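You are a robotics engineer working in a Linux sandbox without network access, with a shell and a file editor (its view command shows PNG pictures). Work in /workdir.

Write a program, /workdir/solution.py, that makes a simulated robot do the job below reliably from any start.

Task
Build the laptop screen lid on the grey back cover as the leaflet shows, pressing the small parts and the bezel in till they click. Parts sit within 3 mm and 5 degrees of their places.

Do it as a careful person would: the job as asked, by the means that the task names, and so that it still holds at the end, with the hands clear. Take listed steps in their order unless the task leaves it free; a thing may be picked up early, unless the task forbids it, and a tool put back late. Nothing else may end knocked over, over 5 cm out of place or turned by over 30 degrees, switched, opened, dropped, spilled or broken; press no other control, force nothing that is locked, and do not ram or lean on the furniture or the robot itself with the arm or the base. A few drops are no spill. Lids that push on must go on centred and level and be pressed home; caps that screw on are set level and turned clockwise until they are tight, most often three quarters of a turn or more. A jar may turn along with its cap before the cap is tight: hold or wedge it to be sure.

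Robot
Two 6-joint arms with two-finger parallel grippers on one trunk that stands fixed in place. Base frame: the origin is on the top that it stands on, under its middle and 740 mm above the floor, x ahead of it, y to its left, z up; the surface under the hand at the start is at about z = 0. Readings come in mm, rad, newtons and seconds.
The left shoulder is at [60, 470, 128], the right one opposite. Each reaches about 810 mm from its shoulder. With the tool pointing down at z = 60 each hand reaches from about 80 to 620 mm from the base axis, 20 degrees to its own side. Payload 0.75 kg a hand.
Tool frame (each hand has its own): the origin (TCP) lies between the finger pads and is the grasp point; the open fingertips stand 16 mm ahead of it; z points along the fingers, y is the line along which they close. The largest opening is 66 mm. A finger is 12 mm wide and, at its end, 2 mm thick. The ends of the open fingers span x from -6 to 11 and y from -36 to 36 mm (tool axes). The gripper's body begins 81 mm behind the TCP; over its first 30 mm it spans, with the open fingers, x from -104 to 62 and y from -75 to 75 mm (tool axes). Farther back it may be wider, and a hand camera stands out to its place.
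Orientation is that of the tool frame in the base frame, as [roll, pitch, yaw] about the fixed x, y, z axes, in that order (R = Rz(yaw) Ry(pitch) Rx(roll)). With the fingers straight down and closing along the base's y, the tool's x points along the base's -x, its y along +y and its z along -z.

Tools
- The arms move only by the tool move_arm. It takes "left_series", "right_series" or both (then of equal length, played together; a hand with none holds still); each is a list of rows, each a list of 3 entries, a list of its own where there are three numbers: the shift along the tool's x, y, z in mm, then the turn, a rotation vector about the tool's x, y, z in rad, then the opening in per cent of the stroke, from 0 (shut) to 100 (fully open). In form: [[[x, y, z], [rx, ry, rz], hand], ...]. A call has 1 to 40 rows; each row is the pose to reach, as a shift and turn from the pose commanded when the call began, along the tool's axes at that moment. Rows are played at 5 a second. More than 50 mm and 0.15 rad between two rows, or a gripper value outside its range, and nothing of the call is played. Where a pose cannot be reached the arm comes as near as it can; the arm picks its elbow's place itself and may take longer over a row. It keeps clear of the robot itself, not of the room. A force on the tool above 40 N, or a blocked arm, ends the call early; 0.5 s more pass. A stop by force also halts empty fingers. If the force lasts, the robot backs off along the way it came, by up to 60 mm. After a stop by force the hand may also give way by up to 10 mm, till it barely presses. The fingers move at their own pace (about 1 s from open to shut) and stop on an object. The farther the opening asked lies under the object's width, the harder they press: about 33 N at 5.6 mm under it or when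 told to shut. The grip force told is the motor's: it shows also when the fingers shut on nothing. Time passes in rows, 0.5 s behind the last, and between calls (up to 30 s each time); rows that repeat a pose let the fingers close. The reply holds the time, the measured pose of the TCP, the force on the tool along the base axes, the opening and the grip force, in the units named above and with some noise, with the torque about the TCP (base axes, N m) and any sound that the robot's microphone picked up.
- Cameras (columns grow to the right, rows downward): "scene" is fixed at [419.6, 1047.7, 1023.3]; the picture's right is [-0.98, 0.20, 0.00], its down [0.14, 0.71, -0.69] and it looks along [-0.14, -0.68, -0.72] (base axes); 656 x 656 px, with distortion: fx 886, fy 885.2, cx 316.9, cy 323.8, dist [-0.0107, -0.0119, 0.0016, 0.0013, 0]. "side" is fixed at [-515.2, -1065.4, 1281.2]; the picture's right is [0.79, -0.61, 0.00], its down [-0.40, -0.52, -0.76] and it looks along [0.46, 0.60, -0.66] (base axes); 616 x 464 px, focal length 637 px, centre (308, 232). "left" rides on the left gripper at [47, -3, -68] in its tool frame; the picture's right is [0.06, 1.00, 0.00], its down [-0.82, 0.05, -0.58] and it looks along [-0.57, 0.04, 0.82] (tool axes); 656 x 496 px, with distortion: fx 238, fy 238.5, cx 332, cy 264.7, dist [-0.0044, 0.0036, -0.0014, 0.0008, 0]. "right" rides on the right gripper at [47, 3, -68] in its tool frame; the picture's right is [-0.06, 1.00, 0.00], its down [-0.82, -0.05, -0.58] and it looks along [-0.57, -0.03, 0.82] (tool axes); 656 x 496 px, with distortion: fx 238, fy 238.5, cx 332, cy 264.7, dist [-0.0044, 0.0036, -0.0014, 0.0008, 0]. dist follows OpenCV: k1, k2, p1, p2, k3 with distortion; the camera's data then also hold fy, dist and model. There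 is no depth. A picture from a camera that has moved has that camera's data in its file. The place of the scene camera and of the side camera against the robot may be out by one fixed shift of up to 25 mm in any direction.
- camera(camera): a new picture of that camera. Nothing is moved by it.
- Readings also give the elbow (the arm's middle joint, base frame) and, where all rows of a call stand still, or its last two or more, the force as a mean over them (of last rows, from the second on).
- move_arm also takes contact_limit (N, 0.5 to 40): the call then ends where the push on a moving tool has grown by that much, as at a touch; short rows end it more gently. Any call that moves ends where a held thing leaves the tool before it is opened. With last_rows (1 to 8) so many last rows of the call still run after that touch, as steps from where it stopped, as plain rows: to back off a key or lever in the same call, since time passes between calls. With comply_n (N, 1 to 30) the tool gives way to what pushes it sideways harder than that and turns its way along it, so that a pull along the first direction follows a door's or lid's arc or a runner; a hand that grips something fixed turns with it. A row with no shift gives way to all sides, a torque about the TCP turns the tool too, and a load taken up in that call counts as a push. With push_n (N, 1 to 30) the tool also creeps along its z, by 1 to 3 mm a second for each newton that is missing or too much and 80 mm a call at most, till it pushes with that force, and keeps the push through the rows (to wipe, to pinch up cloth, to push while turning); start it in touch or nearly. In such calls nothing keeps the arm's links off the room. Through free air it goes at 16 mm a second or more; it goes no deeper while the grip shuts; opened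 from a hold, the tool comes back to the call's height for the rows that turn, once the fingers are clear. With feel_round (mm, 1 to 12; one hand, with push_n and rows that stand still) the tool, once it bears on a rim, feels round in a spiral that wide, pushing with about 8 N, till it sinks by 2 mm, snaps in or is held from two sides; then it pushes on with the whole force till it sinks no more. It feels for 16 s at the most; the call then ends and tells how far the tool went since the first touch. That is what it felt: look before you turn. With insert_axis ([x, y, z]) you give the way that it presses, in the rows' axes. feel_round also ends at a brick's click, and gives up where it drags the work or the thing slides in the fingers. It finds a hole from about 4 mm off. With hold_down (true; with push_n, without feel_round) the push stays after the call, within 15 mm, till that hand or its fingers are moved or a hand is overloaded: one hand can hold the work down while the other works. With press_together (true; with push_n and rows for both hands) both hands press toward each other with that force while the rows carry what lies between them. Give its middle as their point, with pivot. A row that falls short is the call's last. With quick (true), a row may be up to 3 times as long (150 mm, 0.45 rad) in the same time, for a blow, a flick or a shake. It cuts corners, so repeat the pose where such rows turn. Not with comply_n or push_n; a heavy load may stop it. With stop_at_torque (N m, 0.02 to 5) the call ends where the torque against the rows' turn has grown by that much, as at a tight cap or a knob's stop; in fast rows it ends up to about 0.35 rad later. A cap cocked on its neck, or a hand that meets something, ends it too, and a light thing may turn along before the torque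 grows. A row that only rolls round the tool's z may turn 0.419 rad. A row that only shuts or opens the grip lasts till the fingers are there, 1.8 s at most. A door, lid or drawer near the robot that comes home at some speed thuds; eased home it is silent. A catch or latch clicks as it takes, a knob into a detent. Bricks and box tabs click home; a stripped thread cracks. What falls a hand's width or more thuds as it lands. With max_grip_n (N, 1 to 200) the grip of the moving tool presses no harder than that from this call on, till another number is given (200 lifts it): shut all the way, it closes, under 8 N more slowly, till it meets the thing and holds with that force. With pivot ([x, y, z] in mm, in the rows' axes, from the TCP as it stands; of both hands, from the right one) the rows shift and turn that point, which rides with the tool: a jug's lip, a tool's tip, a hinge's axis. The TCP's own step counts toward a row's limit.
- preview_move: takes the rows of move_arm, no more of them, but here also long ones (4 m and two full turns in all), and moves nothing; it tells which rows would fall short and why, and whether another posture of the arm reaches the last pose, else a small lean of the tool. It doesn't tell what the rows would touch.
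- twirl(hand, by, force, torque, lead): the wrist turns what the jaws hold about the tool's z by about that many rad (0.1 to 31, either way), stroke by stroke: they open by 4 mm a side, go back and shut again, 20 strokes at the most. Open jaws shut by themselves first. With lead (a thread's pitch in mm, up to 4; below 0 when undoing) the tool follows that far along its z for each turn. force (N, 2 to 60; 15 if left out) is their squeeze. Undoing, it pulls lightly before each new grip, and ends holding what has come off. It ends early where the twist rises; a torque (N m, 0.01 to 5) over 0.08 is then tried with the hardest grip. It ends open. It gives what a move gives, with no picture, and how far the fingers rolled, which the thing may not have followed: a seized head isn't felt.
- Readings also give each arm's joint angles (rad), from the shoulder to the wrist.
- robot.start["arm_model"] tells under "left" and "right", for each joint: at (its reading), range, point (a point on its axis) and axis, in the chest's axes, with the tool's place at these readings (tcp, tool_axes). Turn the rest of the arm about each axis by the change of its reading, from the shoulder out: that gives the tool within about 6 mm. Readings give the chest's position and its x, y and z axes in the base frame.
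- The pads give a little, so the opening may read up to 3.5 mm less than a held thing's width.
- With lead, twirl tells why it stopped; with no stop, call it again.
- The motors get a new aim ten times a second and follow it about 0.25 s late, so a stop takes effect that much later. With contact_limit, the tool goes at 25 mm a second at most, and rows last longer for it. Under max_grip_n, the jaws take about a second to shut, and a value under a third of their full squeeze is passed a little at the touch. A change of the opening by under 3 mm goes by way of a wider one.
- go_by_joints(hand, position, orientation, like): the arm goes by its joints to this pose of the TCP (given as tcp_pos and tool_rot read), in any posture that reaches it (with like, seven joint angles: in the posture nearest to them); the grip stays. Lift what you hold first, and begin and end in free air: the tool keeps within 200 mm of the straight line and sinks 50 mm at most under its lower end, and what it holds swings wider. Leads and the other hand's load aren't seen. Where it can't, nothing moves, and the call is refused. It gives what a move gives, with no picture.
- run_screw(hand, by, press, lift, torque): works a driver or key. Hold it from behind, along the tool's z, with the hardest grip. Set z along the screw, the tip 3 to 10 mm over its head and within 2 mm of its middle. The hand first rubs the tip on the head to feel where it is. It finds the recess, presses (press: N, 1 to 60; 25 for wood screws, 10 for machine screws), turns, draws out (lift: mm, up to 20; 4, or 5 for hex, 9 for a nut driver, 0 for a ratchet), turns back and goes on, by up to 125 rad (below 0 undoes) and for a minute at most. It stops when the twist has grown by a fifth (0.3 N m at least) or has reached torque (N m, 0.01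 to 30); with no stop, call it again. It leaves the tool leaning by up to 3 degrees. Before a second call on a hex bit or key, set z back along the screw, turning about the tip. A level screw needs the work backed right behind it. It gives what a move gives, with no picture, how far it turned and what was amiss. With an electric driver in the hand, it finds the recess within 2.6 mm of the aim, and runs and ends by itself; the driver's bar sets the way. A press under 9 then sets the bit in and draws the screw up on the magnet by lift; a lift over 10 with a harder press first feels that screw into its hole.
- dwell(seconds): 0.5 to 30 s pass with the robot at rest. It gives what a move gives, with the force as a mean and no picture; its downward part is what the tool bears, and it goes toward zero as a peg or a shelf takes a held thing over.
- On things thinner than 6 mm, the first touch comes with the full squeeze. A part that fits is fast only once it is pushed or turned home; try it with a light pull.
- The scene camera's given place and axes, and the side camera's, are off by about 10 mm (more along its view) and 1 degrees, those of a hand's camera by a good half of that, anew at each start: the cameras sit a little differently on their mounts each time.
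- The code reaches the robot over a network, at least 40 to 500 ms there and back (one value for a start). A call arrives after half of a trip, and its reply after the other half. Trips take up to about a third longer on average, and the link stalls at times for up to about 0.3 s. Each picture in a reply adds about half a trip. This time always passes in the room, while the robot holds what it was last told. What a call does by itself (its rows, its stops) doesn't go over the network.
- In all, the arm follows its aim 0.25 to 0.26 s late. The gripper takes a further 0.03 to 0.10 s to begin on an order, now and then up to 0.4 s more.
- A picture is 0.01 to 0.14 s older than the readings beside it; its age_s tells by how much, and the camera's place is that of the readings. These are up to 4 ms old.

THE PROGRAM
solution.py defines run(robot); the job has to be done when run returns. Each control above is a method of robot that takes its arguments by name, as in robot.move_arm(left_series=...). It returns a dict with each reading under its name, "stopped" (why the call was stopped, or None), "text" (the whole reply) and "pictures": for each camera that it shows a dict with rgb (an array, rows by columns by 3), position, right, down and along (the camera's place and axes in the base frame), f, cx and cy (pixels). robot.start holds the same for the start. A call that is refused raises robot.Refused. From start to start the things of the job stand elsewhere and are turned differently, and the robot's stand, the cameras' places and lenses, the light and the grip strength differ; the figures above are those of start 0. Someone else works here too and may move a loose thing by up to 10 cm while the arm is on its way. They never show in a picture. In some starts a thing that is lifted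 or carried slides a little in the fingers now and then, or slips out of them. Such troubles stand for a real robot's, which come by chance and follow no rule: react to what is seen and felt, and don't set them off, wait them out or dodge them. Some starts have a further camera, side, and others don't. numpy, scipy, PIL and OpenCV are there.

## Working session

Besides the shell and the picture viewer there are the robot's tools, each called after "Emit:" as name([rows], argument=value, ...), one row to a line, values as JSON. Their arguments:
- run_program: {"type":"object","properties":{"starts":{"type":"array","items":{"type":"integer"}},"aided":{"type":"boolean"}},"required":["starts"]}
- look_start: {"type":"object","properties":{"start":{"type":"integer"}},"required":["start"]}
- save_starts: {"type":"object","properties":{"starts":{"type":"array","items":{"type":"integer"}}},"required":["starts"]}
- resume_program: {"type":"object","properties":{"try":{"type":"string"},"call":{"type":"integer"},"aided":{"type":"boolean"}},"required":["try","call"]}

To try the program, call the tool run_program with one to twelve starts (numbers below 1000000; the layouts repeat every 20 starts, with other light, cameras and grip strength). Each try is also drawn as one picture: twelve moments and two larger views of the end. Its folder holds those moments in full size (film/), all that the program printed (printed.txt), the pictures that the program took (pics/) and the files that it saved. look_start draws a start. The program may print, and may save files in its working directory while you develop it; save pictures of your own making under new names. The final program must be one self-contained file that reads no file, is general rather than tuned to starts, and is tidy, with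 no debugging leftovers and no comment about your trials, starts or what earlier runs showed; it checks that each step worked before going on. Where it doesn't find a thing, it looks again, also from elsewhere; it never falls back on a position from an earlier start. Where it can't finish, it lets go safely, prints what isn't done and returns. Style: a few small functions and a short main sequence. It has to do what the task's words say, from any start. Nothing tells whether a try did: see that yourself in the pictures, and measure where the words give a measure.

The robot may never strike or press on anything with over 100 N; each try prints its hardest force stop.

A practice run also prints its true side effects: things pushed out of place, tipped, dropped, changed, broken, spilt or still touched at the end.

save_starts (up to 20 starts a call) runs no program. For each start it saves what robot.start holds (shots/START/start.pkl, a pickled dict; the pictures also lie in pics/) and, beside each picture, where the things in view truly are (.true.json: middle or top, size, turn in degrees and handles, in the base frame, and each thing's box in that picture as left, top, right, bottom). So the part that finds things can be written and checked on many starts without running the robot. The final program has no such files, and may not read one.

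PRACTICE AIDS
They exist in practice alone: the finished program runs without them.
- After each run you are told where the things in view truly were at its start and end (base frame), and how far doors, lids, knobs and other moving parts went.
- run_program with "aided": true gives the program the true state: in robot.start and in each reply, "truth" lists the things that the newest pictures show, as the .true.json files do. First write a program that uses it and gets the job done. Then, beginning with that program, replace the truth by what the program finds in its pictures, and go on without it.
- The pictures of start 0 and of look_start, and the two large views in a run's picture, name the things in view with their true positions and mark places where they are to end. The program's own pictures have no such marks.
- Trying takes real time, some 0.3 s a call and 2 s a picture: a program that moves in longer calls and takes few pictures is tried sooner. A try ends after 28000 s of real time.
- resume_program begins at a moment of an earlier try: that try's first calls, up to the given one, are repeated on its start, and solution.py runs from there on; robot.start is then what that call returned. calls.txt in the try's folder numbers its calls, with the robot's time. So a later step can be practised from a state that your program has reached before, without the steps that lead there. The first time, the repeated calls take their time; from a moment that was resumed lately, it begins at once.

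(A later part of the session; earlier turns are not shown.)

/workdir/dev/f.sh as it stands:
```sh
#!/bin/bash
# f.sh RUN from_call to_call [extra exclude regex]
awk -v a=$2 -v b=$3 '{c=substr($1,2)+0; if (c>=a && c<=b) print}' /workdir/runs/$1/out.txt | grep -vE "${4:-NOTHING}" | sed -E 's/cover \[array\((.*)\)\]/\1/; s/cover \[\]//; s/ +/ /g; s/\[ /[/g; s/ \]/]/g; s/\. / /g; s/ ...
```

```bash
cd /workdir && cat src/80_handling.py
```

```text
# ---------------------------------------------------------------- picking, putting and pressing

# How a kind is put in: the height over its seat where it first touches, the forces with which it is pressed in
# the grip, one after the other till it snaps, those for the shut fingertips if it has not, and the height that
# these feel at which it must be resting on something else.
Seating = collections.namedtuple('Seating', 'touch forces pokes proud')
SEATINGS = collections.defaultdict(lambda: Seating(1.5, (2,), (0, 3, 6, 10), 4), {
    'left hinge': Seating(6, (1.5,), (0, 3, 6, 10), 4.5), 'right hinge': Seating(6, (1.5,), (0, 3, 6, 10), 4.5),
    'panel': Seating(2.5, (3,), (), 0), 'bezel': Seating(2, (3,), (3, 7, 10, 13), 4.5),
    'cap': Seating(5.5, (2, 4), (0, 2, 4), 3), 'bumper': Seating(4.2, (3,), (0, 3, 6, 10), 3)})
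GRASP_TOLERANCE = np.array([1, 1, .7, .02, .02, .02])
LINE_UP = 6.  # how far over its first touch a thing is lined up


class Hold:
    """A thing between the fingers of an arm."""

    def __init__(self, move):
        self.arm, self.thing, self.grasp, self.width, self.origin = move.arm, move.thing, move.grasp, move.width, move.thing.pose
        grip = inv(self.arm.tips()) @ self.origin
        # the closing fingers centre the thing and square it up
        held = grip @ move.grasp
        squaring = np.cross(held[:3, 1], [0, 1, 0]) * (self.thing.kind not in LARGE)
        self.grip = nudge(np.r_[0, -held[1, 3], 0, squaring], held[:3, 3]) @ grip

    def follow(self):
        self.thing.pose = self.arm.tips() @ self.grip

    def is_empty(self):
        return self.arm.width < max(self.width - 3.5, .35)

    def check(self):
        if self.is_empty() or self.arm.width > self.width + 2.5:
            raise Trouble(f'the {self.thing.kind} is not in the fingers as it should be')

    def fit(self, bench, views, give, tries):
        """The score and the grip that the views show, if the thing may have moved by so much along the tips' axes."""
        self.follow()
        tips = self.arm.tips()
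        axes = np.kron(np.eye(2), tips[:3, :3]) * give
        self.thing.spread = spread_of(.05, .05, .001, .001)
        self.thing.loosen(axes @ axes.T, tips[:3, 3])
        return bench.measure(self.thing, views, tries), inv(tips) @ self.thing.pose

    def measure(self, bench, views, may_have_slid=True):
        """Sees in the views how the thing sits in the fingers now."""
        self.check()
        if self.thing.kind in SMALL_PARTS:  # too small to tell its tilt
            give, slide = [.8, .3, .15, .003, .003, .012], [4, .3, .15, .003, .003, .012]
        elif self.thing.kind in LARGE:
            give, slide = [1.5, .5, .5, .03, .03, .012], [6, 1, 2, .08, .1, .025]
        else:
            give, slide = [1, .3, .3, .012, .03, .015], [3, .5, 1, .03, .1, .03]
        score, grip = self.fit(bench, views, give, 3)
        if self.thing.kind in SMALL_PARTS and bench.is_over_lid(self.thing.place):
            score, grip = score + .1, self.grip  # the lid's edges behind it would draw it aside
        if may_have_slid and score < .6:
            slid_score, slid_grip = self.fit(bench, views, slide, 12)
            grip = slid_grip if slid_score > max(score + .17, .5) else grip
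            #> grip is slid_grip and say('SLID', round(score, 2), round(slid_score, 2), show(difference(grip, self.grip)))
        self.grip = grip
        self.follow()
        #> note_truth(bench, self.thing)


def leeway(bench, thing, across):
    """How far off a thing at rest may be from where it was seen."""
    if thing.kind in LARGE:
        return spread_of(across, .5, .006, .02)
    return spread_of(across * .6, .7, .02, .05) if bench.is_over_lid(thing.place) else spread_of(across, .2, .004, .05)


def find_again(bench, arm, thing):
    """Finds the thing from where the hand hovers now. It may have been moved since it was last seen."""
    view, before = bench.look(arm), thing.pose
    bench.check_large(view)
    bench.notice([view])
    recognised, thing.spread = thing.pose is not before, leeway(bench, thing, 4)
    least = .3 if thing.kind in SMALL_PARTS and bench.is_over_lid(thing.place) else .5
    if thing in bench.loose and thing.measure(view, bench.bodies(), 6).score < least and not recognised:
        bench.forget(thing)
    if thing not in bench.loose:
        raise Trouble(f'the {thing.kind} is not where it was seen')


def close_on(bench, move):
    """Brings the open fingers exactly beside the thing and shuts them."""
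    arm, tips = move.arm, move.thing.pose @ move.grasp
    arm.settle(tips, GRASP_TOLERANCE, 6)
    #> say('at grasp', show(difference(tips, arm.tips())), 'bias', arm.bias * 1e3)
    if not arm.settle(tips, 2.3 * GRASP_TOLERANCE, 3):
        raise Trouble(f'the fingers did not get down beside the {move.thing.kind}')
    bench.hold = Hold(move)
    arm.grip(0)
    #> say('width', arm.width)
    bench.hold.check()


def pick(bench, move):
    """Grips the thing that the hand hovers over, and lifts it."""
    arm, thing, snaps = move.arm, move.thing, bench.sounds.count('snap')
    bench.move, arm.opening, tips = move, move.opening, thing.pose @ move.grasp
    arm.glide(pose(UP * 3) @ tips, .3)
    arm.settle(tips, 2 * GRASP_TOLERANCE, 3)
    if arm.tips()[2, 3] > tips[2, 3] + 4:
        raise Trouble(f'the fingers met something over the {thing.kind}')
    thing.spread = leeway(bench, thing, 2)
    if thing.measure(bench.look(arm), bench.bodies(), 3).score < .25:
        bench.forget(thing)
        raise Trouble(f'the {thing.kind} is no longer between the fingers')
    close_on(bench, move)
    if bench.sounds.count('snap') > snaps:
        raise Trouble(f'the {thing.kind} clicked in as it was gripped')
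    arm.glide(pose(UP * 28) @ arm.tips(), .2)
    bench.hold.measure(bench, [bench.look(arm)])


def carry_over(bench, goal, height):
    hold = bench.hold
    bench.travel(hold.arm, pose(UP * height) @ goal @ inv(hold.grip), .45 if hold.thing.kind in LARGE else .8)
    hold.check()


def let_go(bench):
    """Takes the push off, opens the fingers a little and lifts them clear."""
    arm = bench.hold.arm
    arm.relax()
    bench.hold.follow()
    arm.grip(arm.width + 12)
    bench.hold = None
    arm.glide(pose(UP * 32) @ arm.tips(), .3)


def lower(bench, goal, forces):
    """Lets the held thing down, and presses harder and harder till it snaps. Tells by how much it misses the goal."""
    hold = bench.hold
    depth = (hold.arm.tips() @ hold.grip @ hold.grasp)[2, 3] - (goal @ hold.grasp)[2, 3]
    for force in forces:
        hold.arm.press(max(depth, 0), force)
        #> say('press', force, show(difference(hold.arm.tips() @ hold.grip, goal)), hold.arm.reply[hold.arm.side + '_force'], hold.arm.width)
        depth = 0
        if bench.clicked():
            break
    hold.follow()
    return difference(hold.thing.pose, goal)


def put_down(bench, goal):
    """Sets the held thing down anywhere on the bench."""
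    hold = bench.hold
    carry_over(bench, goal, 25)
    hold.arm.glide(pose(UP * 7) @ goal @ inv(hold.grip), .25)
    lower(bench, goal, (0, 2))
    let_go(bench)
    hold.thing.spread = spread_of(3, 3, .03, .03)
    if hold.thing.kind in LARGE:
        bench.check_large(bench.look(hold.arm))


def side_view_pose(bench, arm):
    """A pose from which the free hand sees its own end of the lid: from straight above, if the other leaves it room."""
    for yaw, lean, eye in ((90, 15, (0, 145, 165)), (90, 25, (0, 205, 155)), (-90, -25, (0, 265, 155))):
        turn = rot_z(arm.sign * rad(yaw)) @ rot_y(rad(lean))
        tips = bench.nest.pose @ pose(np.multiply(eye, (1, arm.sign, 1)) - turn @ arm.mount[:3, 3], turn)
        if arm.reaches(tips) and bench.clearance(arm, [arm.joints_for(tips)]) > 20:
            break
    #> say('side view', yaw, lean, arm.reaches(tips), round(bench.clearance(arm, [arm.joints_for(tips)])))
    return tips


def look_at_seat(bench, arm, kind):
    """Views of a thing at its seat. A large one, which hides much of the lid, is also seen from the other hand."""
    return [bench.look(arm, kind != 'panel')] + ([bench.look(bench.other(arm), True)] if kind in LARGE else [])


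def line_up(bench, goal):
    """Brings the held thing just over its seat, by nudging and looking in turn."""
    hold, kind = bench.hold, bench.hold.thing.kind
    arm, touch = hold.arm, pose(UP * SEATINGS[kind].touch) @ goal
    tolerance = np.array([.7, .7, 2, .014, .014, .005] if kind in LARGE else [.7, .7, 2.3, .03, .03, .02])
    views = look_at_seat(bench, arm, kind)
    hold.measure(bench, views, kind != 'cap')  # a black cap does not show against the bezel
    far_end_missing = kind == 'bezel' and hold.thing.measure(views[1], bench.bodies(), least=1).score < .35
    if (far_end_missing and len(bench.failed) < 3) or not arm.reaches(goal @ inv(hold.grip)):
        raise Trouble(f'the {kind} hangs askew in the fingers')
    arm.glide(pose(UP * (LINE_UP + 1)) @ touch @ inv(hold.grip), .3)
    for number in range(6):
        arm.settle(touch, .8 * tolerance, 6, LINE_UP, hold.grip)
        views = look_at_seat(bench, arm, kind)
        if kind not in SMALL_PARTS:  # so near its seat, a small part's edges can't be told from the seat's
            hold.measure(bench, views, False)
        #> say('miss', show(difference(touch, hold.thing.pose))); kind in SMALL_PARTS and note_truth(bench, hold.thing)
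        if arm.settle(touch, tolerance * (1.1 + number / 5), 0, LINE_UP, hold.grip):
            return
    raise Trouble(f'the {kind} could not be lined up')


def touch_down(bench, goal):
    """Sets the held thing in its seat. If it lands beside it or stays high, it is lifted and lined up anew."""
    hold, kind, aim = bench.hold, bench.hold.thing.kind, goal
    for number in range(4):
        carry_over(bench, goal, 25)
        if kind in LARGE and number == 0:
            helper = bench.other(hold.arm)
            helper.opening = WIDEST
            bench.travel(helper, side_view_pose(bench, helper))
        line_up(bench, aim)
        miss = lower(bench, goal, (0,))
        #> say('TOUCH', kind, show(miss))
        centred = abs(miss[:2]).max() < (1.2 if kind in SMALL_PARTS else 1.6) + .2 * number
        if centred and not bench.clicked():
            miss = lower(bench, goal, SEATINGS[kind].forces)
        if bench.clicked() or (centred and abs(miss[:2]).max() < 3 and miss[2] < 4.5 + number):
            return
        aim = pose(np.r_[np.clip(-miss[:2] / 4, -.6, .6), 0]) @ aim
        hold.arm.glide(pose(UP * 3) @ hold.arm.tips(), .2)
        if bench.clicked():
            lower(bench, goal, (0,))
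            return
    raise Trouble(f'the {kind} does not go into its seat')


def grip_in_seat(bench, thing):
    """Shuts the fingers on a part that sits in the lid, and tells the arm that does."""
    move = plan_move(bench, thing, [(thing.pose, 0)])
    if not move:
        raise Trouble(f'the {thing.kind} cannot be gripped in its seat')
    move.arm.opening = move.opening + 6
    bench.go(move.arm, pose(UP * 15) @ thing.pose @ move.grasp)
    bench.look(move.arm)
    close_on(bench, move)
    return move.arm


def press_on(bench, point, seating):
    """Presses on a point of a part with the shut fingertips, harder and harder till it has clicked.

    Tells how far over the point the tips stayed. A loose part that does not go down at a light push is not forced.
    """
    options = []
    for arm, yaw, lean in itertools.product(bench.arms, np.arange(4) * np.pi / 2, (0, .2, -.2, .4, -.4)):
        tips = pose(point, bench.nest.pose[:3, :3] @ rot_z(yaw) @ rot_y(lean)) @ pose((-5 * np.sign(lean), 0, 0))
        cost = reach_cost(arm, tips) + 5 * abs(lean) + norm(arm.joints_for(tips) - arm.joints) / 2
        options.append((cost + crowding_cost(bench, arm, tips, 0, bench.scenery), arm, tips))
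    _, arm, tips = min(options, key=lambda option: option[0])
    arm.opening = 0
    bench.go(arm, pose(UP * 18) @ tips)
    bench.look(arm)
    arm.settle(tips, [1, 1, 3, .04, .04, .06], 6, 10)
    depth = arm.tips()[2, 3] - tips[2, 3]
    for force in seating.pokes:
        arm.press(max(depth, 0), force)
        #> say('poke', carry(inv(bench.nest.pose), point), force, show(difference(arm.tips(), tips)), arm.reply[arm.side + '_force'])
        depth, height = 0, arm.tips()[2, 3] - tips[2, 3]
        if bench.clicked() or (height > seating.proud and force > seating.pokes[0]):
            break
    arm.relax()
    arm.glide(pose(UP * 28) @ arm.tips())
    return height


def back_off(bench):
    """After a trouble: takes the hands up from the work, and puts back what they still hold."""
    hold, move, bench.move = bench.hold, bench.move, None
    if move:
        bench.failed.append(move)
        if hold.is_empty() if hold else bench.is_over_lid(move.thing.place):
            bench.astray.add(move.thing.kind)
    if hold:
        hold.follow()
        if hold.is_empty():
            bench.forget(hold.thing)
            bench.hold = None
        elif bench.clicked() or norm(hold.thing.place - hold.origin[:3, 3]) < 8:
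            let_go(bench)
    for arm in bench.arms:
        arm.bias = np.zeros(6)
        if arm.tips()[2, 3] < 40:
            arm.glide(pose(UP * 35) @ arm.tips(), .3)
        if not arm.in_step:
            arm.resync()
    if bench.hold:
        put_down(bench, hold.origin)


def attempt(bench, action, *arguments):
    """Carries out an action, and backs off if it runs into trouble. Tells whether it went through."""
    for number in range(5):
        try:
            back_off(bench) if number else action(bench, *arguments)
            return number == 0
        except Trouble as trouble:
            print(trouble)
    raise Trouble('the hands cannot be got clear')
```

```bash
cd /workdir && cat src/90_job.py
```

```text
# ---------------------------------------------------------------- the job

SEATS = {'left hinge': [(-89.3, 112, FLOOR)], 'right hinge': [(-89.3, -112, FLOOR)],
         'panel': [(3, 0, FLOOR + 3)], 'bezel': [(0, 0, FLOOR + .1)],
         **{kind: part[3] for kind, part in SMALL_PARTS.items()}}


def approach(bench, thing, goals):
    """Plans the thing's move, hovers over it and plans again with what is seen from there."""
    move = plan_move(bench, thing, goals)
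    for _ in range(4):
        if not move or thing_on_top(bench, thing, move):
            return move
        #> say('== move', thing.kind, move.arm.side, round(move.cost, 1), 'grasp', showp(move.grasp), 'from', showp(thing.pose), 'to', showp(move.goal))
        bench.move, move.arm.opening = move, move.width + 26
        bench.go(move.arm, pose(UP * HOVER) @ thing.pose @ move.grasp)
        find_again(bench, move.arm, thing)
        move = plan_move(bench, thing, goals, move.arm)
        if move and hovers_over(move.arm, thing.pose @ move.grasp):
            return move
    raise Trouble(f'the hand did not get over the {thing.kind}')


def set_aside(bench, thing, goals):
    """Takes the thing to one of the (pose, cost) goals on the bench, or else moves what lies on it."""
    move = approach(bench, thing, goals)
    large = thing_on_top(bench, thing, move)
    if large:
        return clear_away(bench, large, [thing.points()])
    if not move:
        raise Trouble(f'the {thing.kind} cannot be set aside')
    pick(bench, move)
    put_down(bench, move.goal)


def roll_over(bench, bumper):
    """Tips a bumper on to its next long side, or takes it to where that can be done. Its sides all look alike."""
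    spots = [spot for s in BOTH for spot in spots_aside(bench, bumper, bench.nest.place + [-100, s * 220, 0], 50, [])]
    middle = 4 * UP
    tipping = nudge(np.array([0, 0, .7, 0, rad(68), 0]), middle)
    tipped = [(spot @ tipping, cost) for spot, cost in spots if not bench.is_over_lid(bumper.place)]
    set_aside(bench, bumper, tipped + [(spot, cost + 15) for spot, cost in spots])
    if tilt_of(bumper.pose) > rad(45):
        bench.misfits, bench.failed = 1, []
    bumper.pose = flat(*carry(bumper.pose, middle)[:2], 0, yaw_of(bumper.pose))


def clear_away(bench, large, points):
    """Moves the loose panel to a bare place beside the work, or shifts the bezel till the points are uncovered."""
    was = large.place
    first_place, _ = bench.covered.setdefault(large.kind, (was, large.footprint()))
    if large.kind == 'bezel':
        goals = spots_aside(bench, large, np.r_[first_place[:2], 8], 105, [(group, 12 / len(points)) for group in points])
    else:
        arm = min(bench.arms, key=lambda arm: arm.sign * sum(bezel.place[1] for bezel in bench.sightings('bezel')))
        centre = bench.nest.place + [0, arm.sign * 560, 0]
        tops = [TopView(view_from_above(bench, centre + [x, 0, 0], 300), 5, 1.5, []) for x in (-110, 90)]
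        clutter = np.unique(np.vstack([top.places[top.clutter()] for top in tops]) // 15, axis=0) * 15 + 7.5
        clutter = clutter[large.gaps(clutter) > 20]
        strange = np.unique(clutter[~bench.holds_place(clutter)] // 30, axis=0) * 30
        bench.strange = np.c_[strange + [15, 15, 45], np.full(len(strange), 20)]
        goals = spots_aside(bench, large, centre, 120, [(clutter, 10)])
    set_aside(bench, large, goals)
    bench.clues.append(was)


def look_under(bench, large, kind):
    """Moves the panel or the bezel off the ground that it has covered all along, and looks there for that kind."""
    first_place, points = bench.covered.get(large.kind, (large.place, large.footprint()))
    points = points[large.gaps(points) < 8]
    bench.covered[large.kind] = first_place, points
    if len(points) and not bench.credible(kind):
        clear_away(bench, large, points[::len(points) // 40 + 1, None])
        follow_clues(bench, kind)


def find(bench, kind):
    """The clearest sighting of a kind. If there is none it looks again, also under the panel and the bezel."""
    follow_clues(bench, kind, ORDER[len(bench.built):].count(kind))
    look_everywhere(bench, kind, .9)
    for cover_up in ('panel', 'bezel', 'bezel'):
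        for large in bench.sightings(cover_up):
            look_under(bench, large, kind)
    look_everywhere(bench, kind, -.9)
    if not bench.credible(kind):
        bench.astray.add(kind)
        bench.clues.append(bench.nest.place)
    if not bench.sightings(kind):
        raise Trouble(f'no {kind} was found')
    return (bench.credible(kind) or bench.sightings(kind))[0]


def free_seats(bench, thing):
    """The (pose, cost) goals that are still open to a thing; small parts go in either way round."""
    def taken(seat, things):
        return any(other is not thing and other.kind == thing.kind and norm(other.place - seat[:3, 3]) < 25 for other in things)

    seats = [bench.nest.pose @ pose(seat) for seat in SEATS[thing.kind]]
    return [(seat @ flat(0, 0, 0, yaw), 20 * taken(seat, bench.loose)) for seat in seats if not taken(seat, bench.built)
            for yaw in ((0, np.pi) if thing.kind in SMALL_PARTS else (0,))]


def sits_in(bench, arm, thing, goal):
    """Looks whether the thing, just let go, lies in its seat."""
    arm.grip(WIDEST)
    thing.pose = pose(UP * .7) @ goal
    views = look_at_seat(bench, arm, thing.kind)
    if thing.kind in SMALL_PARTS:  # its seat's edges are so like its own that only a much better fit elsewhere counts
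        others = [body for body in bench.bodies() if body is not thing]
        score = Thing(thing.kind, thing.pose, spread_of(.8, .7, .01, .025)).measure(views[0], others, 3, (6, 3), 0).score
        thing.spread = spread_of(3, 1, .04, .25)
        thing.measure(views[0], others, 16, least=max(score + .2, .6))
    else:
        thing.spread = spread_of(2, 2.5, .02, .02)
        score = bench.measure(thing, views, 8)
    miss = difference(thing.pose, goal)
    #> say('SITS', thing.kind, round(score, 2), show(miss)); note_truth(bench, thing)
    if thing.kind == 'panel':  # it gives no click, so nothing else tells that it rests on a rib
        return score > .4 and abs(miss[:2]).max() < 1.8 and miss[2] < 1 + .3 * bench.misfits and tilt_of(thing.pose) < rad(1)
    play = min(1 + .4 * bench.misfits, 2.5) if thing.kind == 'bezel' else 2.5
    return (score > .35 or thing.kind in SMALL_PARTS) and norm(miss[:2]) < play and miss[2] < 4.5 and abs(miss[5]) < rad(4)


def square_up(bench, thing, goal):
    """Sets a part straight that has clicked in askew, by shutting the fingers on it."""
    for _ in range(2):
        thing.pose = goal
        arm = grip_in_seat(bench, thing)
        lower(bench, goal, (1,))
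        let_go(bench)
        if sits_in(bench, arm, thing, goal):
            return
    print(f'the {thing.kind} has clicked in but looks askew')


def pressing_points(kind):
    """The points of a thing that are pressed, one after the other, till it clicks. The panel only lies in its place."""
    if kind in SMALL_PARTS:
        length, _, height, _ = SMALL_PARTS[kind]
        return [(0, y, height) for y in ([0, length / 4, -length / 4] if length > 20 else [0, 0])]
    all_round = [(x, y, 9) for x, y in ((-86, 0), (89, 30), (0, 137), (0, -137), (-86, 0))]
    return {'panel': [], 'bezel': all_round}.get(kind, [(0, 0, 1.7)] * 2)


def press_home(bench, move):
    """Checks that the thing lies in its seat, and presses on it till it has clicked."""
    thing, goal, seating = move.thing, move.goal, SEATINGS[move.thing.kind]
    bench.misfits += 1
    if not sits_in(bench, move.arm, thing, goal):
        if not bench.clicked():
            raise Trouble(f'the {thing.kind} does not sit in its seat')
        if thing.kind in SMALL_PARTS:
            square_up(bench, thing, goal)
    if thing.kind == 'panel':  # it has no catch, so it counts as clicked where it lies
        bench.sounds.append('snap')
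    for point in pressing_points(thing.kind):
        if bench.clicked():
            break
        height = press_on(bench, carry(goal, point), seating)
        #> note_truth(bench, thing)
        thing.pose = pose(UP * max(height, .7)) @ goal
        if height > seating.proud and not bench.clicked():
            raise Trouble(f'the {thing.kind} stands proud of its seat')
    if 'snap' not in bench.sounds:
        raise Trouble(f'the {thing.kind} did not click')
    thing.pose = goal
    bench.strike_off(thing)
    bench.built.append(thing)
    bench.move = None


def tug(bench, hinge):
    """Levers a hinge under the bezel home, by a light pull on its barrel or on the cap over that."""
    handle = next((cap for cap in bench.built if cap.kind == 'cap' and norm(cap.place - hinge.place) < 30), hinge)
    arm = grip_in_seat(bench, Thing(handle.kind, handle.pose))
    for _ in range(3):
        if not bench.clicked():
            arm.glide(pose(UP * 2) @ arm.tips(), .2)
            #> say('tug', hinge.kind, handle.kind, show(difference(arm.tips() @ bench.hold.grip, handle.pose)), arm.reply[arm.side + '_force'])
    let_go(bench)


def mend(bench):
    """If a pop is left unanswered, a part has come out again: sets those that can be got at home, the nearest first."""
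    covered = bench.built[:ORDER.index('bezel')] if len(bench.built) > ORDER.index('bezel') else []
    for thing in 2 * sorted(bench.built, key=lambda thing: norm(thing.place - bench.built[-1].place)):
        if bench.clicked():
            return
        if thing not in covered:
            for point in pressing_points(thing.kind)[:1]:
                press_on(bench, carry(thing.pose, point), SEATINGS[thing.kind])
        elif 'hinge' in thing.kind:
            tug(bench, thing)


def put_in(bench, move):
    pick(bench, move)
    touch_down(bench, move.goal)
    let_go(bench)
    press_home(bench, move)


def work_on(bench, kind):
    """One step toward fitting a thing of that kind: clears the way, hands it across, or fits it."""
    for move in bench.failed[-1:]:
        if bench.clicked() and move.thing.kind == kind and norm(move.thing.place - move.goal[:3, 3]) < 12:
            return press_home(bench, move)
    bench.sounds[:] = ['pop'] * -bench.clicks()
    for large in bench.sightings(*LARGE):
        if large.kind != kind and bench.nest.gaps(large.points(200)).min() < 15:
            return clear_away(bench, large, [bench.nest.points()])
    thing = find(bench, kind)
    if kind == 'bumper' and bench.misfits > 1:  # it may have toppled
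        return roll_over(bench, thing)
    move = approach(bench, thing, free_seats(bench, thing))
    large = thing_on_top(bench, thing, move)
    if large:
        clear_away(bench, large, [thing.points()])
    elif move:
        put_in(bench, move)
    else:
        between_arms = np.r_[bench.nest.place[0] - 170, 0, 0]
        set_aside(bench, thing, spots_aside(bench, thing, between_arms, 70, []))


def fit(bench, kind):
    """Fits one thing of that kind, starting afresh after each trouble."""
    count, bench.failed, bench.misfits = len(bench.built), [], 0
    bench.sounds.clear()
    for _ in range(18):
        failures = len(bench.failed)
        attempt(bench, work_on, kind)
        if len(bench.built) > count:
            return
        if len(bench.failed) > failures and not bench.clicked():
            attempt(bench, look_over)
    raise Trouble(f'the {kind} could not be fitted')


def withdraw(bench, arm):
    """Takes the hand away from the work. What it could not put back, it first lets straight down."""
    if bench.hold and bench.hold.arm is arm:
        with contextlib.suppress(Trouble):
            arm.sink()
        let_go(bench)
    bench.park(arm)


def build(bench):
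    if not attempt(bench, get_to_know):
        get_to_know(bench)
    for kind in ORDER[len(bench.built):]:
        #> say('=====', kind); checkpoint(bench)
        fit(bench, kind)
        attempt(bench, mend)
        if not bench.clicked():
            print(f'a part came unclicked as the {kind} went in, and could not be set home again')


def run(robot):
    #> robot = Logged(robot)
    bench = Bench(robot)
    #> DBG.bench = bench
    for step, *arguments in [(build,)] + [(withdraw, arm) for arm in bench.arms]:
        try:
            step(bench, *arguments)
        except (Trouble, robot.Refused) as trouble:
            print(trouble)
        #> except Exception as e: say(traceback.format_exc()); print('CRASH', repr(e))
    if len(bench.built) < len(ORDER):
        print('not fitted:', ', '.join(ORDER[len(bench.built):]))
    #> finish(bench)
```

```bash
cd /workdir && cat src/60_bench.py src/42_room.py
```

```text
# ---------------------------------------------------------------- what is known of the bench

LARGE = ('panel', 'bezel')


def overlap(one, other):
    """Whether two sightings claim the same room."""
    if norm(one.place - other.place) > 220:
        return False
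    return any((a.gaps(carry(b.pose, small_stencil(b.kind)[0])) < 2).mean() > .25 or
               (a.kind == b.kind and norm(a.place - b.place) < 14) for a, b in ((one, other), (other, one)))


class Bench:
    """The two arms and the things round them. The nest, as it was first seen, fixes the frame for all."""

    def __init__(self, robot):
        self.sounds = []  # the snaps and pops heard with the present part
        self.arms = [Arm(robot, side, self.sounds) for side in SIDES]
        self.nest = self.move = self.hold = None
        self.loose, self.built, self.scenery = [], [], []
        self.clues = []  # places worth a look when something is missing
        self.astray = set()  # the kinds of parts that got out of the fingers and may lie on top of others
        self.failed = []  # the moves that went wrong with the present part
        self.misfits = 0  # how often the present part was let go in its seat to no avail
        self.covered = {}  # for the panel and the bezel: their first place, and the points they have covered all along
        self.strange = np.zeros((0, 4))  # balls over things that are no part of the job

    def other(self, arm):
        return self.arms[arm is self.arms[0]]

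    def clicks(self):
        """How many more parts hold than before: each snaps as it goes home, and pops if it comes out again."""
        return self.sounds.count('snap') - self.sounds.count('pop')

    def clicked(self):
        return self.clicks() > 0

    def sightings(self, *kinds):
        return sorted((thing for thing in self.loose if thing.kind in kinds), key=lambda thing: -thing.clarity)

    def credible(self, kind):
        """The sightings that are clear enough to be tried again, after the moves that failed on them."""
        return [thing for thing in self.sightings(kind) if kind in LARGE or
                thing.clarity * .75 ** sum(norm(move.origin[:3, 3] - thing.place) < 15 for move in self.failed) >= 1]

    def things(self, but=None):
        return [thing for thing in [self.nest] + self.built + self.loose + self.scenery if thing not in (None, but)]

    def bodies(self):
        return self.things() + [(SHAPES['mat'], self.nest.pose)]

    def pillars(self):
        return np.vstack([MAST_BALLS, self.strange] + [base_balls(arm.shoulder) for arm in self.arms])

    def is_over_lid(self, place):
        return self.nest.spans(place[None], 10)[0]

    def holds_place(self, places):
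        """Whether things of the job can lie at these places."""
        beside_nest = abs(carry(inv(self.nest.pose), places)[..., :2] + [50, 0]) < [350, 580]
        clear = [norm(places[..., :2] - arm.shoulder[:2], axis=-1) > 118 for arm in self.arms]
        return beside_nest.all(-1) & np.all(clear, 0) & (norm(places[..., :2], axis=-1) > 50) & (places[..., 0] > -30)

    def get_bearings(self, arm, view, joints, doubt=1., tries=1, least=(.5, 50)):
        """Where the tips were in the view, by the lid in it, or None. The arm's calibration learns from it."""
        tips, lid = view.camera @ inv(arm.mount), [self.nest] + self.built
        spread = spread_of(2, 1, .008, .008) * doubt ** 2
        fit = fit_bodies(view, lid, [body for body in self.bodies() if body not in lid], tips[:3, 3], spread, tries,
                         (20, 10, 5, 3) if doubt > 1 else (12, 6, 3))
        #> note_fix(self, arm, view, fit, tips)
        if fit.score < least[0] or fit.support < least[1]:
            return None
        if fit.support > 140:
            arm.calibration.learn(joints, inv(fit.motion) @ tips, inv(inv(fit.spread) - .9 * inv(spread)))
        return inv(fit.motion) @ tips

    def look(self, arm, sure=False):
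        """A new view from the hand, with the hand's pose put right by the lid. With sure, the lid has to show."""
        view = arm.view()
        if self.hold:
            self.hold.follow()
        least = (.3, 15) if sure else (.42, 50) if self.is_over_lid(arm.tips()[:3, 3]) else (.6, 100)
        tips = self.get_bearings(arm, view, arm.joints, 1, 3 if sure else 1, least)
        if tips is None and sure:
            tips = self.get_bearings(arm, view, arm.joints, 2, 12)
            if tips is None:
                raise Trouble('the lid does not show as it should')
        if tips is not None:
            arm.correct(tips)
            view.camera = tips @ arm.mount
        if self.hold:
            self.hold.follow()
        return view

    def measure(self, thing, views, tries):
        """Fits the thing to one view after the other, and tells the mean score."""
        scores = []
        for view in views:
            scores.append(thing.measure(view, self.bodies(), tries).score)
            thing.loosen(np.diag([.3, 3, .7, .004, .002, .001]) ** 2, thing.place)  # a view along the lid tells little of y
        return np.mean(scores)

    def check_large(self, view):
        """Follows the loose panel and bezel in a view from near by, and forgets one that has gone from its place."""
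        eye = view.camera[:3, 3]
        for thing in self.sightings(*LARGE):
            if thing.gaps(eye[None])[0] < 170 and view.shows(thing.points()).any():
                thing.loosen(spread_of(2.5, 1, .006, .006), eye)
                fit = thing.measure(view, self.bodies(), 3, least=.62)
                if 0 < fit.score < .3 and fit.support > 80 * fit.score:
                    self.forget(thing)

    def find_on_top(self, view, kind):
        """The things of a kind that lie on the lid, the panel or the bezel."""
        supports = [thing for thing in self.things() if thing.kind in LARGE + ('nest',)]
        hiding = [thing for thing in self.built if thing.kind not in LARGE] + [(SHAPES['tapes and pads'], self.nest.pose)]
        return find_small(view, [kind], hiding, supports,
                          lambda places: np.any([thing.spans(places, 8) for thing in supports], 0), supports)

    def notice(self, views):
        """Takes in the things that the views show. Of sightings that claim the same room, the clearest stays."""
        for kind in LARGE:
            if not any(thing.kind == kind for thing in self.things()):
                self.loose += find_large([view for view in views if view.camera[2, 3] > 160], kind, self.scenery)
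        large = [thing for thing in self.things() if thing.kind in LARGE]
        hiding, fresh = [self.nest] + self.built + self.scenery + large, []
        kinds = [kind for kind in LOOKS if kind not in ORDER or kind in ORDER[len(self.built):]]
        for view in views:
            fresh += find_small(view, kinds, hiding, large, self.holds_place)
            for kind in self.astray.intersection(kinds):
                fresh += self.find_on_top(view, kind)
        fresh.sort(key=lambda thing: -thing.clarity)
        for thing in self.sightings(*LOOKS):
            again = next((new for new in fresh if new.kind == thing.kind and overlap(new, thing)), None)
            if again:
                thing.clarity = max(thing.clarity, again.clarity)
            if again and not self.is_over_lid(thing.place):  # on the lid, a first sighting tells little of the height
                half_turn = np.pi * (thing.kind in SMALL_PARTS and again.pose[:3, 0] @ thing.pose[:3, 0] < 0)
                thing.pose, thing.spread = again.pose @ flat(0, 0, 0, half_turn), again.spread
        kept = []
        for thing in sorted(self.sightings(*LOOKS) + fresh, key=lambda thing: -thing.clarity):
            if not any(overlap(thing, other) for other in kept):
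                kept.append(thing)
        self.loose = self.sightings(*LARGE) + kept
        #> note_loose(self, views)

    def strike_off(self, thing):
        self.loose = [other for other in self.loose if other is not thing]

    def forget(self, thing):
        self.strike_off(thing)
        self.clues.append(thing.place)

    def clearance(self, arm, path):
        """How near the hand and its load come to anything along a path of joint angles."""
        riding, load = np.vstack([finger_balls(round(arm.opening))[::2], HAND_BALLS]), None
        if self.hold and self.hold.arm is arm:
            load = self.hold.thing
            points = carry(self.hold.grip @ inv(load.pose), load.points(60))
            riding = np.vstack([riding, np.c_[points, .04 * norm(points, axis=1)]])
        other = self.other(arm)
        pillars, things = np.vstack([self.pillars(), carry_balls(other.tips(), HAND_BALLS)]), self.things(load)
        stations = [carry_balls(arm.tips(joints), riding) for joints in path]
        beside = [gap_to_balls(balls, pillars) for balls in stations]
        unavoidable = max(20 - min(beside[0], beside[-1]), 0) if load else 0
        return min([min(beside) + unavoidable] + [gap_to_bodies(balls, things) for balls in stations])

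    def travel(self, arm, goal, pace=1.):
        """Takes the tips to the goal: up, round the shoulder as low as is safe, and down."""
        arm.local = np.zeros(6)
        start, ways = arm.tips(), []
        for height, radius in ((45, None), (65, None), (45, 380), (65, 380), (105, None), (105, 380), (170, 330)):
            first, last = (pose(UP * max(height - end[2, 3], 0)) @ end for end in (start, goal))
            swing = arm.swing(first, last, radius)
            ways.append((self.clearance(arm, swing) - len(ways) / 2, arm.line(start, first) + swing + arm.line(last, goal)))
            if ways[-1][0] > 16:
                break
        #> say('travel', arm.side, showp(goal), np.round([way[0] for way in ways]))
        arm.follow(max(ways, key=lambda way: way[0])[1], pace)

    def park(self, arm):
        rest = arm.outward(215, 0, 200)
        if norm(arm.tips()[:3, 3] - rest[:3, 3]) > 60:
            self.travel(arm, rest @ flat(0, 0, 0, np.clip(-arm.joints[5], -1.6, 1.6)))

    def go(self, arm, goal, pace=1.):
        self.park(self.other(arm))
        self.travel(arm, goal, pace)
# ---------------------------------------------------------------- the room that the robot takes up

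def rod(start, end, radius):
    """Balls (x, y, z, radius) along a line."""
    count = int(norm(np.subtract(end, start)) / radius) + 2
    return np.c_[np.linspace(start, end, count), np.full(count, radius)]


def carry_balls(frame, balls):
    return np.c_[carry(frame, balls[:, :3]), balls[:, 3]]


@functools.lru_cache(None)
def finger_balls(opening):
    """Balls that fill the fingers, in the tips' frame."""
    balls = []
    for z, s in itertools.product((.9, 3, 6, 10, 15, 22, 31, 43), BOTH):
        radius = .75 + .16 * z
        balls += [(x, s * (opening / 2 + .1 * z + radius), z, radius)
                  for x in np.linspace(radius - 5 - .2 * z, 5 + .37 * z - radius, 5)]
    return np.array(balls)


HAND_BALLS = np.vstack([rod((x, -58, 114), (x, 58, 114), 20) for x in (-18, 18)] + [
    rod((2, -40, 68), (2, 40, 68), 24), rod((-52, 0, 98), (-45, 0, 125), 25), rod((45, 0, 124), (82, 0, 124), 28),
    rod((45, 0, 142), (70, 0, 142), 26), rod((0, 0, 160), (0, 0, 216), 45)])
MAST_BALLS = np.vstack([rod((0, 0, 0), (0, 0, 65), 50), rod((0, 0, 90), (-220, 0, 520), 25)])


def link_balls(shoulder, joints):
    """Balls that fill the forearm and the upper arm."""
    places = joint_frames(shoulder, joints)[1]
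    return np.vstack([rod((places[1] + places[2]) / 2, places[2], 42), rod(places[2], places[3], 36)])


def base_balls(shoulder):
    foot = shoulder * [1, 1, 0]
    rim = [[*(foot + rot_z(angle) @ [95, 0, 0]), 25] for angle in np.arange(0, 6.28, .26)]
    return np.vstack([rod(foot, shoulder - 20 * UP, 75), rod(foot, foot - [150, 0, 0], 68), rim])


def gap_to_bodies(balls, bodies):
    """The least distance from the balls to the (shape, pose) bodies."""
    return min([(shape.distances(carry(inv(frame), balls[:, :3])) - balls[:, 3]).min() for shape, frame in bodies],
               default=np.inf)


def gap_to_balls(balls, others):
    return (cdist(balls[:, :3], others[:, :3]) - balls[:, 3:] - others[:, 3]).min()
```

```bash
cd /workdir && for r in runs/0{19,22,24,25}_start*; do echo -n "$(basename $r): "; grep "== move panel" $r/out.txt | sed -E 's/.*== move panel ([a-z]+) ([0-9.]+) grasp (\[[^]]*\] ?\[?[^]]*\]?) from.*/\1 \2 \3/' | uniq | tr '\n' ';' | cut -c1-230; echo; done
```

```text
019_start63: left 7.6 [  3.  -85.3   7.    0.    0.    0. ];left 0.9 [  3.5  85.3   7.7   0.   10.  180. ];

019_start64: left 3.8 [ 3.  85.3  7.   0.   0.   0. ];left 0.0 [ 3.  85.3  7.   0.   0.   0. ];

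019_start67: left 1.9 [ 3.  85.3  7.   0.   0.   0. ];left 0.0 [ 3.  85.3  7.   0.   0.   0. ];

019_start68: left 0.0 [ 3.  85.3  7.   0.   0.   0. ];

019_start69: left 1.2 [  4.   85.3   8.4   0.   20.  180. ];

019_start70: left 0.9 [ 3.  85.3  7.   0.   0.   0. ];left 0.0 [ 3.  85.3  7.   0.   0.   0. ];

019_start71: 
019_start72: left 3.7 [ 3.  85.3  7.   0.   0.   0. ];left 0.0 [ 3.  85.3  7.   0.   0.   0. ];

019_start73: left 1.5 [  3.  -85.3   7.    0.    0.  180. ];left 0.0 [ 3.  85.3  7.   0.   0.   0. ];

019_start75: left 2.2 [ 3.  85.3  7.   0.   0.   0. ];left 0.5 [  3.5  85.3   7.7   0.   10.  180. ];

019_start76: left 0.8 [ 3.  85.3  7.   0.   0.   0. ];left 0.0 [ 3.  85.3  7.   0.   0.   0. ];

019_start79: left 0.5 [ 3.  85.3  7.   0.   0.   0. ];left 0.0 [ 3.  85.3  7.   0.   0.   0. ];

022_start80: left 2.3 [  3.  -85.3   7.    0.    0.    0. ];left 0.0 [ 3.  85.3  7.   0.   0.   0. ];

022_start81: left 2.3 [  3.  -85.3   7.    0.    0.    0. ];left 1.3 [  3.5  85.3   7.7   0.   10.  180. ];left 4.0 [ 2.5 85.3  7.7  0.  10.   0. ];left 4.1 [  3.5  85.3   7.7   0.   10.  180. ];left 8.5 [  4.   85.3   8.4   0.   20.  180. ];

022_start82: left 0.0 [ 3.  85.3  7.   0.   0.   0. ];

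022_start83: left 1.6 [ 3.  85.3  7.   0.   0.   0. ];left 1.1 [  3.5  85.3   7.7   0.  -10.    0. ];left 0.4 [  3.5  85.3   7.7   0.   10.  180. ];

022_start84: left 1.2 [ 3.  85.3  7.   0.   0.   0. ];left 0.0 [ 3.  85.3  7.   0.   0.   0. ];

022_start85: left 0.0 [ 3.  85.3  7.   0.   0.   0. ];

022_start86: left 1.9 [  3.   85.3   7.    0.    0.  180. ];left 0.0 [ 3.  85.3  7.   0.   0.   0. ];

022_start88: left 0.0 [ 3.  85.3  7.   0.   0.   0. ];

022_start91: left 1.2 [ 3.  85.3  7.   0.   0.   0. ];left 0.0 [ 3.  85.3  7.   0.   0.   0. ];

022_start94: left 2.8 [  3.  -85.3   7.    0.    0.  180. ];left 0.4 [  3.5  85.3   7.7   0.   10.  180. ];

022_start97: left 1.5 [ 3.  85.3  7.   0.   0.   0. ];

022_start98: left 2.1 [  3.   85.3   7.    0.    0.  180. ];left 0.0 [ 3.  85.3  7.   0.   0.   0. ];

024_start100: left 2.3 [  3.  -85.3   7.    0.    0.    0. ];left 0.0 [ 3.  85.3  7.   0.   0.   0. ];

024_start101: left 6.2 [ 3.  85.3  7.   0.   0.   0. ];left 0.0 [ 3.  85.3  7.   0.   0.   0. ];

024_start103: left 0.9 [ 3.  85.3  7.   0.   0.   0. ];left 2.4 [ 3.  85.3  7.   0.   0.   0. ];

024_start117: left 4.2 [  3.5  85.3   7.7   0.   10.  180. ];left 4.6 [ 3.  85.3  7.   0.   0.   0. ];left 6.2 [ 3.  85.3  7.   0.   0.   0. ];left 0.0 [ 3.  85.3  7.   0.   0.   0. ];

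024_start87: left 0.6 [ 3.  85.3  7.   0.   0.   0. ];left 0.0 [ 3.  85.3  7.   0.   0.   0. ];

024_start89: left 1.2 [  4.   85.3   8.4   0.   20.  180. ];

024_start90: left 0.9 [ 3.  85.3  7.   0.   0.   0. ];left 0.0 [ 3.  85.3  7.   0.   0.   0. ];

024_start92: left 0.4 [  3.   85.3   7.    0.    0.  180. ];left 0.3 [ 3.  85.3  7.   0.   0.   0. ];left 2.0 [  3.   85.3   7.    0.    0.  180. ];left 4.9 [ 3.  85.3  7.   0.   0.   0. ];left 0.0 [ 3.  85.3  7.   0.   0.   0. ];

024_start93: left 1.4 [  3.  -85.3   7.    0.    0.  180. ];left 0.0 [ 3.  85.3  7.   0.   0.   0. ];

024_start95: left 2.2 [ 3.  85.3  7.   0.   0.   0. ];left 1.7 [  3.   85.3   7.    0.    0.  180. ];

024_start96: left 0.8 [ 3.  85.3  7.   0.   0.   0. ];left 0.2 [ 3.  85.3  7.   0.   0.   0. ];

024_start99: left 1.1 [ 3.  85.3  7.   0.   0.   0. ];left 0.0 [ 3.  85.3  7.   0.   0.   0. ];

025_start102: left 0.0 [ 3.  85.3  7.   0.   0.   0. ];

025_start104: left 2.1 [ 3.  85.3  7.   0.   0.   0. ];left 0.0 [ 3.  85.3  7.   0.   0.   0. ];

025_start105: left 0.0 [ 3.  85.3  7.   0.   0.   0. ];

025_start106: left 2.6 [  3.   85.3   7.    0.    0.  180. ];left 0.0 [  3.   85.3   7.    0.    0.  180. ];

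025_start107: left 1.2 [ 3.  85.3  7.   0.   0.   0. ];left 0.0 [ 3.  85.3  7.   0.   0.   0. ];

025_start108: left 0.0 [ 3.  85.3  7.   0.   0.   0. ];

025_start109: left 1.1 [  4.   85.3   8.4   0.   20.  180. ];left 2.8 [  4.   85.3   8.4   0.   20.  180. ];

025_start111: left 1.3 [ 3.  85.3  7.   0.   0.   0. ];left 0.0 [ 3.  85.3  7.   0.   0.   0. ];

025_start112: left 0.2 [ 3.  85.3  7.   0.   0.   0. ];left 0.0 [ 3.  85.3  7.   0.   0.   0. ];

025_start114: left 2.7 [  3.  -85.3   7.    0.    0.  180. ];

025_start115: left 2.3 [ 3.  85.3  7.   0.   0.   0. ];left 0.5 [  3.5  85.3   7.7   0.   10.  180. ];

025_start137: left 1.5 [  3.  -85.3   7.    0.    0.    0. ];left 0.2 [  3.5 -85.3   7.7   0.   10.  180. ];
```

```bash
cd /workdir && grep -n "panel" runs/025_start109/out.txt | cut -c1-220 | head -40; cat dev/k.sh
```

```text
28:[21 32s]   large panel 19 0.49 325 [398.2   8.   12.9  -0.7  -3.3 177.3]
29:[21 32s]   large panel 19 0.31 222 [394.   10.6   1.7  -3.2  -5.6  -1.9]
30:[21 32s]   large panel 19 0.42 270 [396.  -48.4  12.6  -2.3  -4.5 177.4]
31:[21 32s]   large panel 19 0.34 219 [392.1 -52.    0.6  -0.2   0.7  -3. ]
32:[21 32s]   large panel 11 0.49 340 [390.4   9.5  17.9   3.1  -3.1 173.6]
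33:[21 32s]   large panel 11 0.41 291 [389.2   6.7   9.7  -5.6  -0.1  -5. ]
34:[21 32s]   large panel 11 0.42 251 [392.5 -36.8   3.   -3.6   3.8 178.8]
35:[21 32s]   large panel 11 0.46 281 [389.9 -41.   -2.3   2.3  -2.7  -2.9]
36:[21 32s]   large panel 21 0.55 369 [178.4 -11.2  25.3   3.1   1.4 176.2]
37:[21 32s]   large panel 21 0.19 118 [170.  -16.8  30.8  -1.8  -0.1  -3.4]
55:[21 32s]   large panel 5 0.94 644 [242.5 319.6  10.2  -4.2  -0.3  81.7]
56:[21 32s]   large panel 5 0.62 416 [243.5 326.3  10.1   4.    1.9 -98.2]
57:[21 32s]   large panel 7 0.92 624 [246.2 309.5  10.8  -4.6  -0.9  81.8]
58:[21 32s]   large panel 7 0.67 295 [247.7 316.4   9.6   5.1   3.  -98.4]
59:[21 32s]   large panel 19 0.49 323 [398.8   8.3  15.3   0.1  -4.1 177.2]
60:[21 32s]   large panel 19 0.33 231 [394.5  11.3   5.4  -3.8  -4.1  -1.7]
61:[21 32s]   large panel 11 0.49 338 [390.6   8.9  17.9   4.   -4.6 173.8]
62:[21 32s]   large panel 11 0.41 295 [389.3   6.3   9.9  -6.6   1.2  -4.5]
63:[21 32s]   large panel 19 0.34 231 [399.2 -33.7   8.   -4.3  -3.3 178.8]
64:[21 32s]   large panel 19 0.33 229 [395.4 -32.8   8.3   4.1   6.1  -3.3]
65:[21 32s]   large panel 7 0.92 624 [246.2 309.5  10.7  -4.6  -1.   81.9]
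66:[21 32s]   large panel 11 0.92 526 [249.8 320.9  13.   -3.4  -0.3  81.7]
67:[21 32s]   large panel 13 0.92 414 [241.8 327.6   9.7  -4.1   0.1  81.8]
68:[21 32s]   large panel 7 0.66 293 [247.8 316.4   9.4   5.3   3.2 -98.3]
69:[21 32s]   large panel 13 0.68 299 [242.7 335.2  14.    2.6   2.1 -98.2]
70:[21 32s]   large panel 5 0.94 645 [242.4 319.6  10.1  -4.3  -0.3  81.7]
71:[21 32s]   large panel 11 0.92 521 [250.1 320.9  12.7  -3.1  -0.8  81.8]
72:[21 32s]   large panel 13 0.92 414 [241.8 327.5   9.6  -4.2   0.   81.8]
73:[21 32s]   large panel 5 0.61 408 [243.4 326.3   9.9   4.4   2.  -98.1]
74:[21 32s]   large panel 13 0.7 311 [241.9 327.7   9.4   4.2   0.1 -98.2]
80:[31 84s]  see panel 23 0.80/472 [13.9  1.7 -3.1 -0.8 -0.6 -0.2] [-125.3  316.4    7.1   -5.     0.4   84.3]
83:[31 84s]  see panel 27 0.82/121 [-1.3  5.3  6.3  0.6  0.4 -0.2] [-126.9  321.6   13.4   -4.4   -0.1   84.1]
87:[31 84s]  see panel 23 0.80/477 [-0.1 -2.4 -2.6 -0.3 -0.1  0.4] [-126.8  319.2   10.9   -4.6    0.3   84.5]
90:[31 84s]  see panel 27 0.83/123 [ 0.9 -1.1  2.   0.1  0.2 -0. ] [-125.9  318.2   12.9   -4.4    0.2   84.4]
94:[31 84s]  see panel 5 0.94/643 [-0.7  1.3 -2.2  0.2 -0.   0.1] [-126.7  319.5   10.6   -4.4    0.    84.5]
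96:[31 84s]  see panel 7 0.92/623 [-0.   0.9 -0.2  0.4  0.1  0.1] [-126.8  320.4   10.5   -4.3   -0.4   84.6]
98:[31 84s]  see panel 9 0.75/120 [-0.   0.4  0.2  0.  -0.   0. ] [-126.8  320.8   10.6   -4.3   -0.5   84.6]
100:[31 84s]  see panel 11 0.92/522 [-0.3 -0.7 -0.1 -0.1  0.1 -0. ] [-127.   320.2   10.5   -4.2   -0.4   84.6]
102:[31 84s]  see panel 13 0.92/414 [ 0.6 -0.9 -0.1 -0.1  0.   0. ] [-126.4  319.3   10.4   -4.2   -0.3   84.7]
134:[50 125s]   large panel 50 0.76 431 [264.7 322.   19.3  -3.4  -1.   79.7]
#!/bin/bash
# k.sh RUN kind nth ncalls [exclude]
a=$(grep "===== $2" runs/$1/out.txt | sed -n ${3}p | sed 's/\[//; s/ .*//'); dev/f.sh $1 $a $((a+$4)) "${5:-loose|fix|travel|large|see|miss|width|at grasp}" | cut -c1-${6:-140}
```

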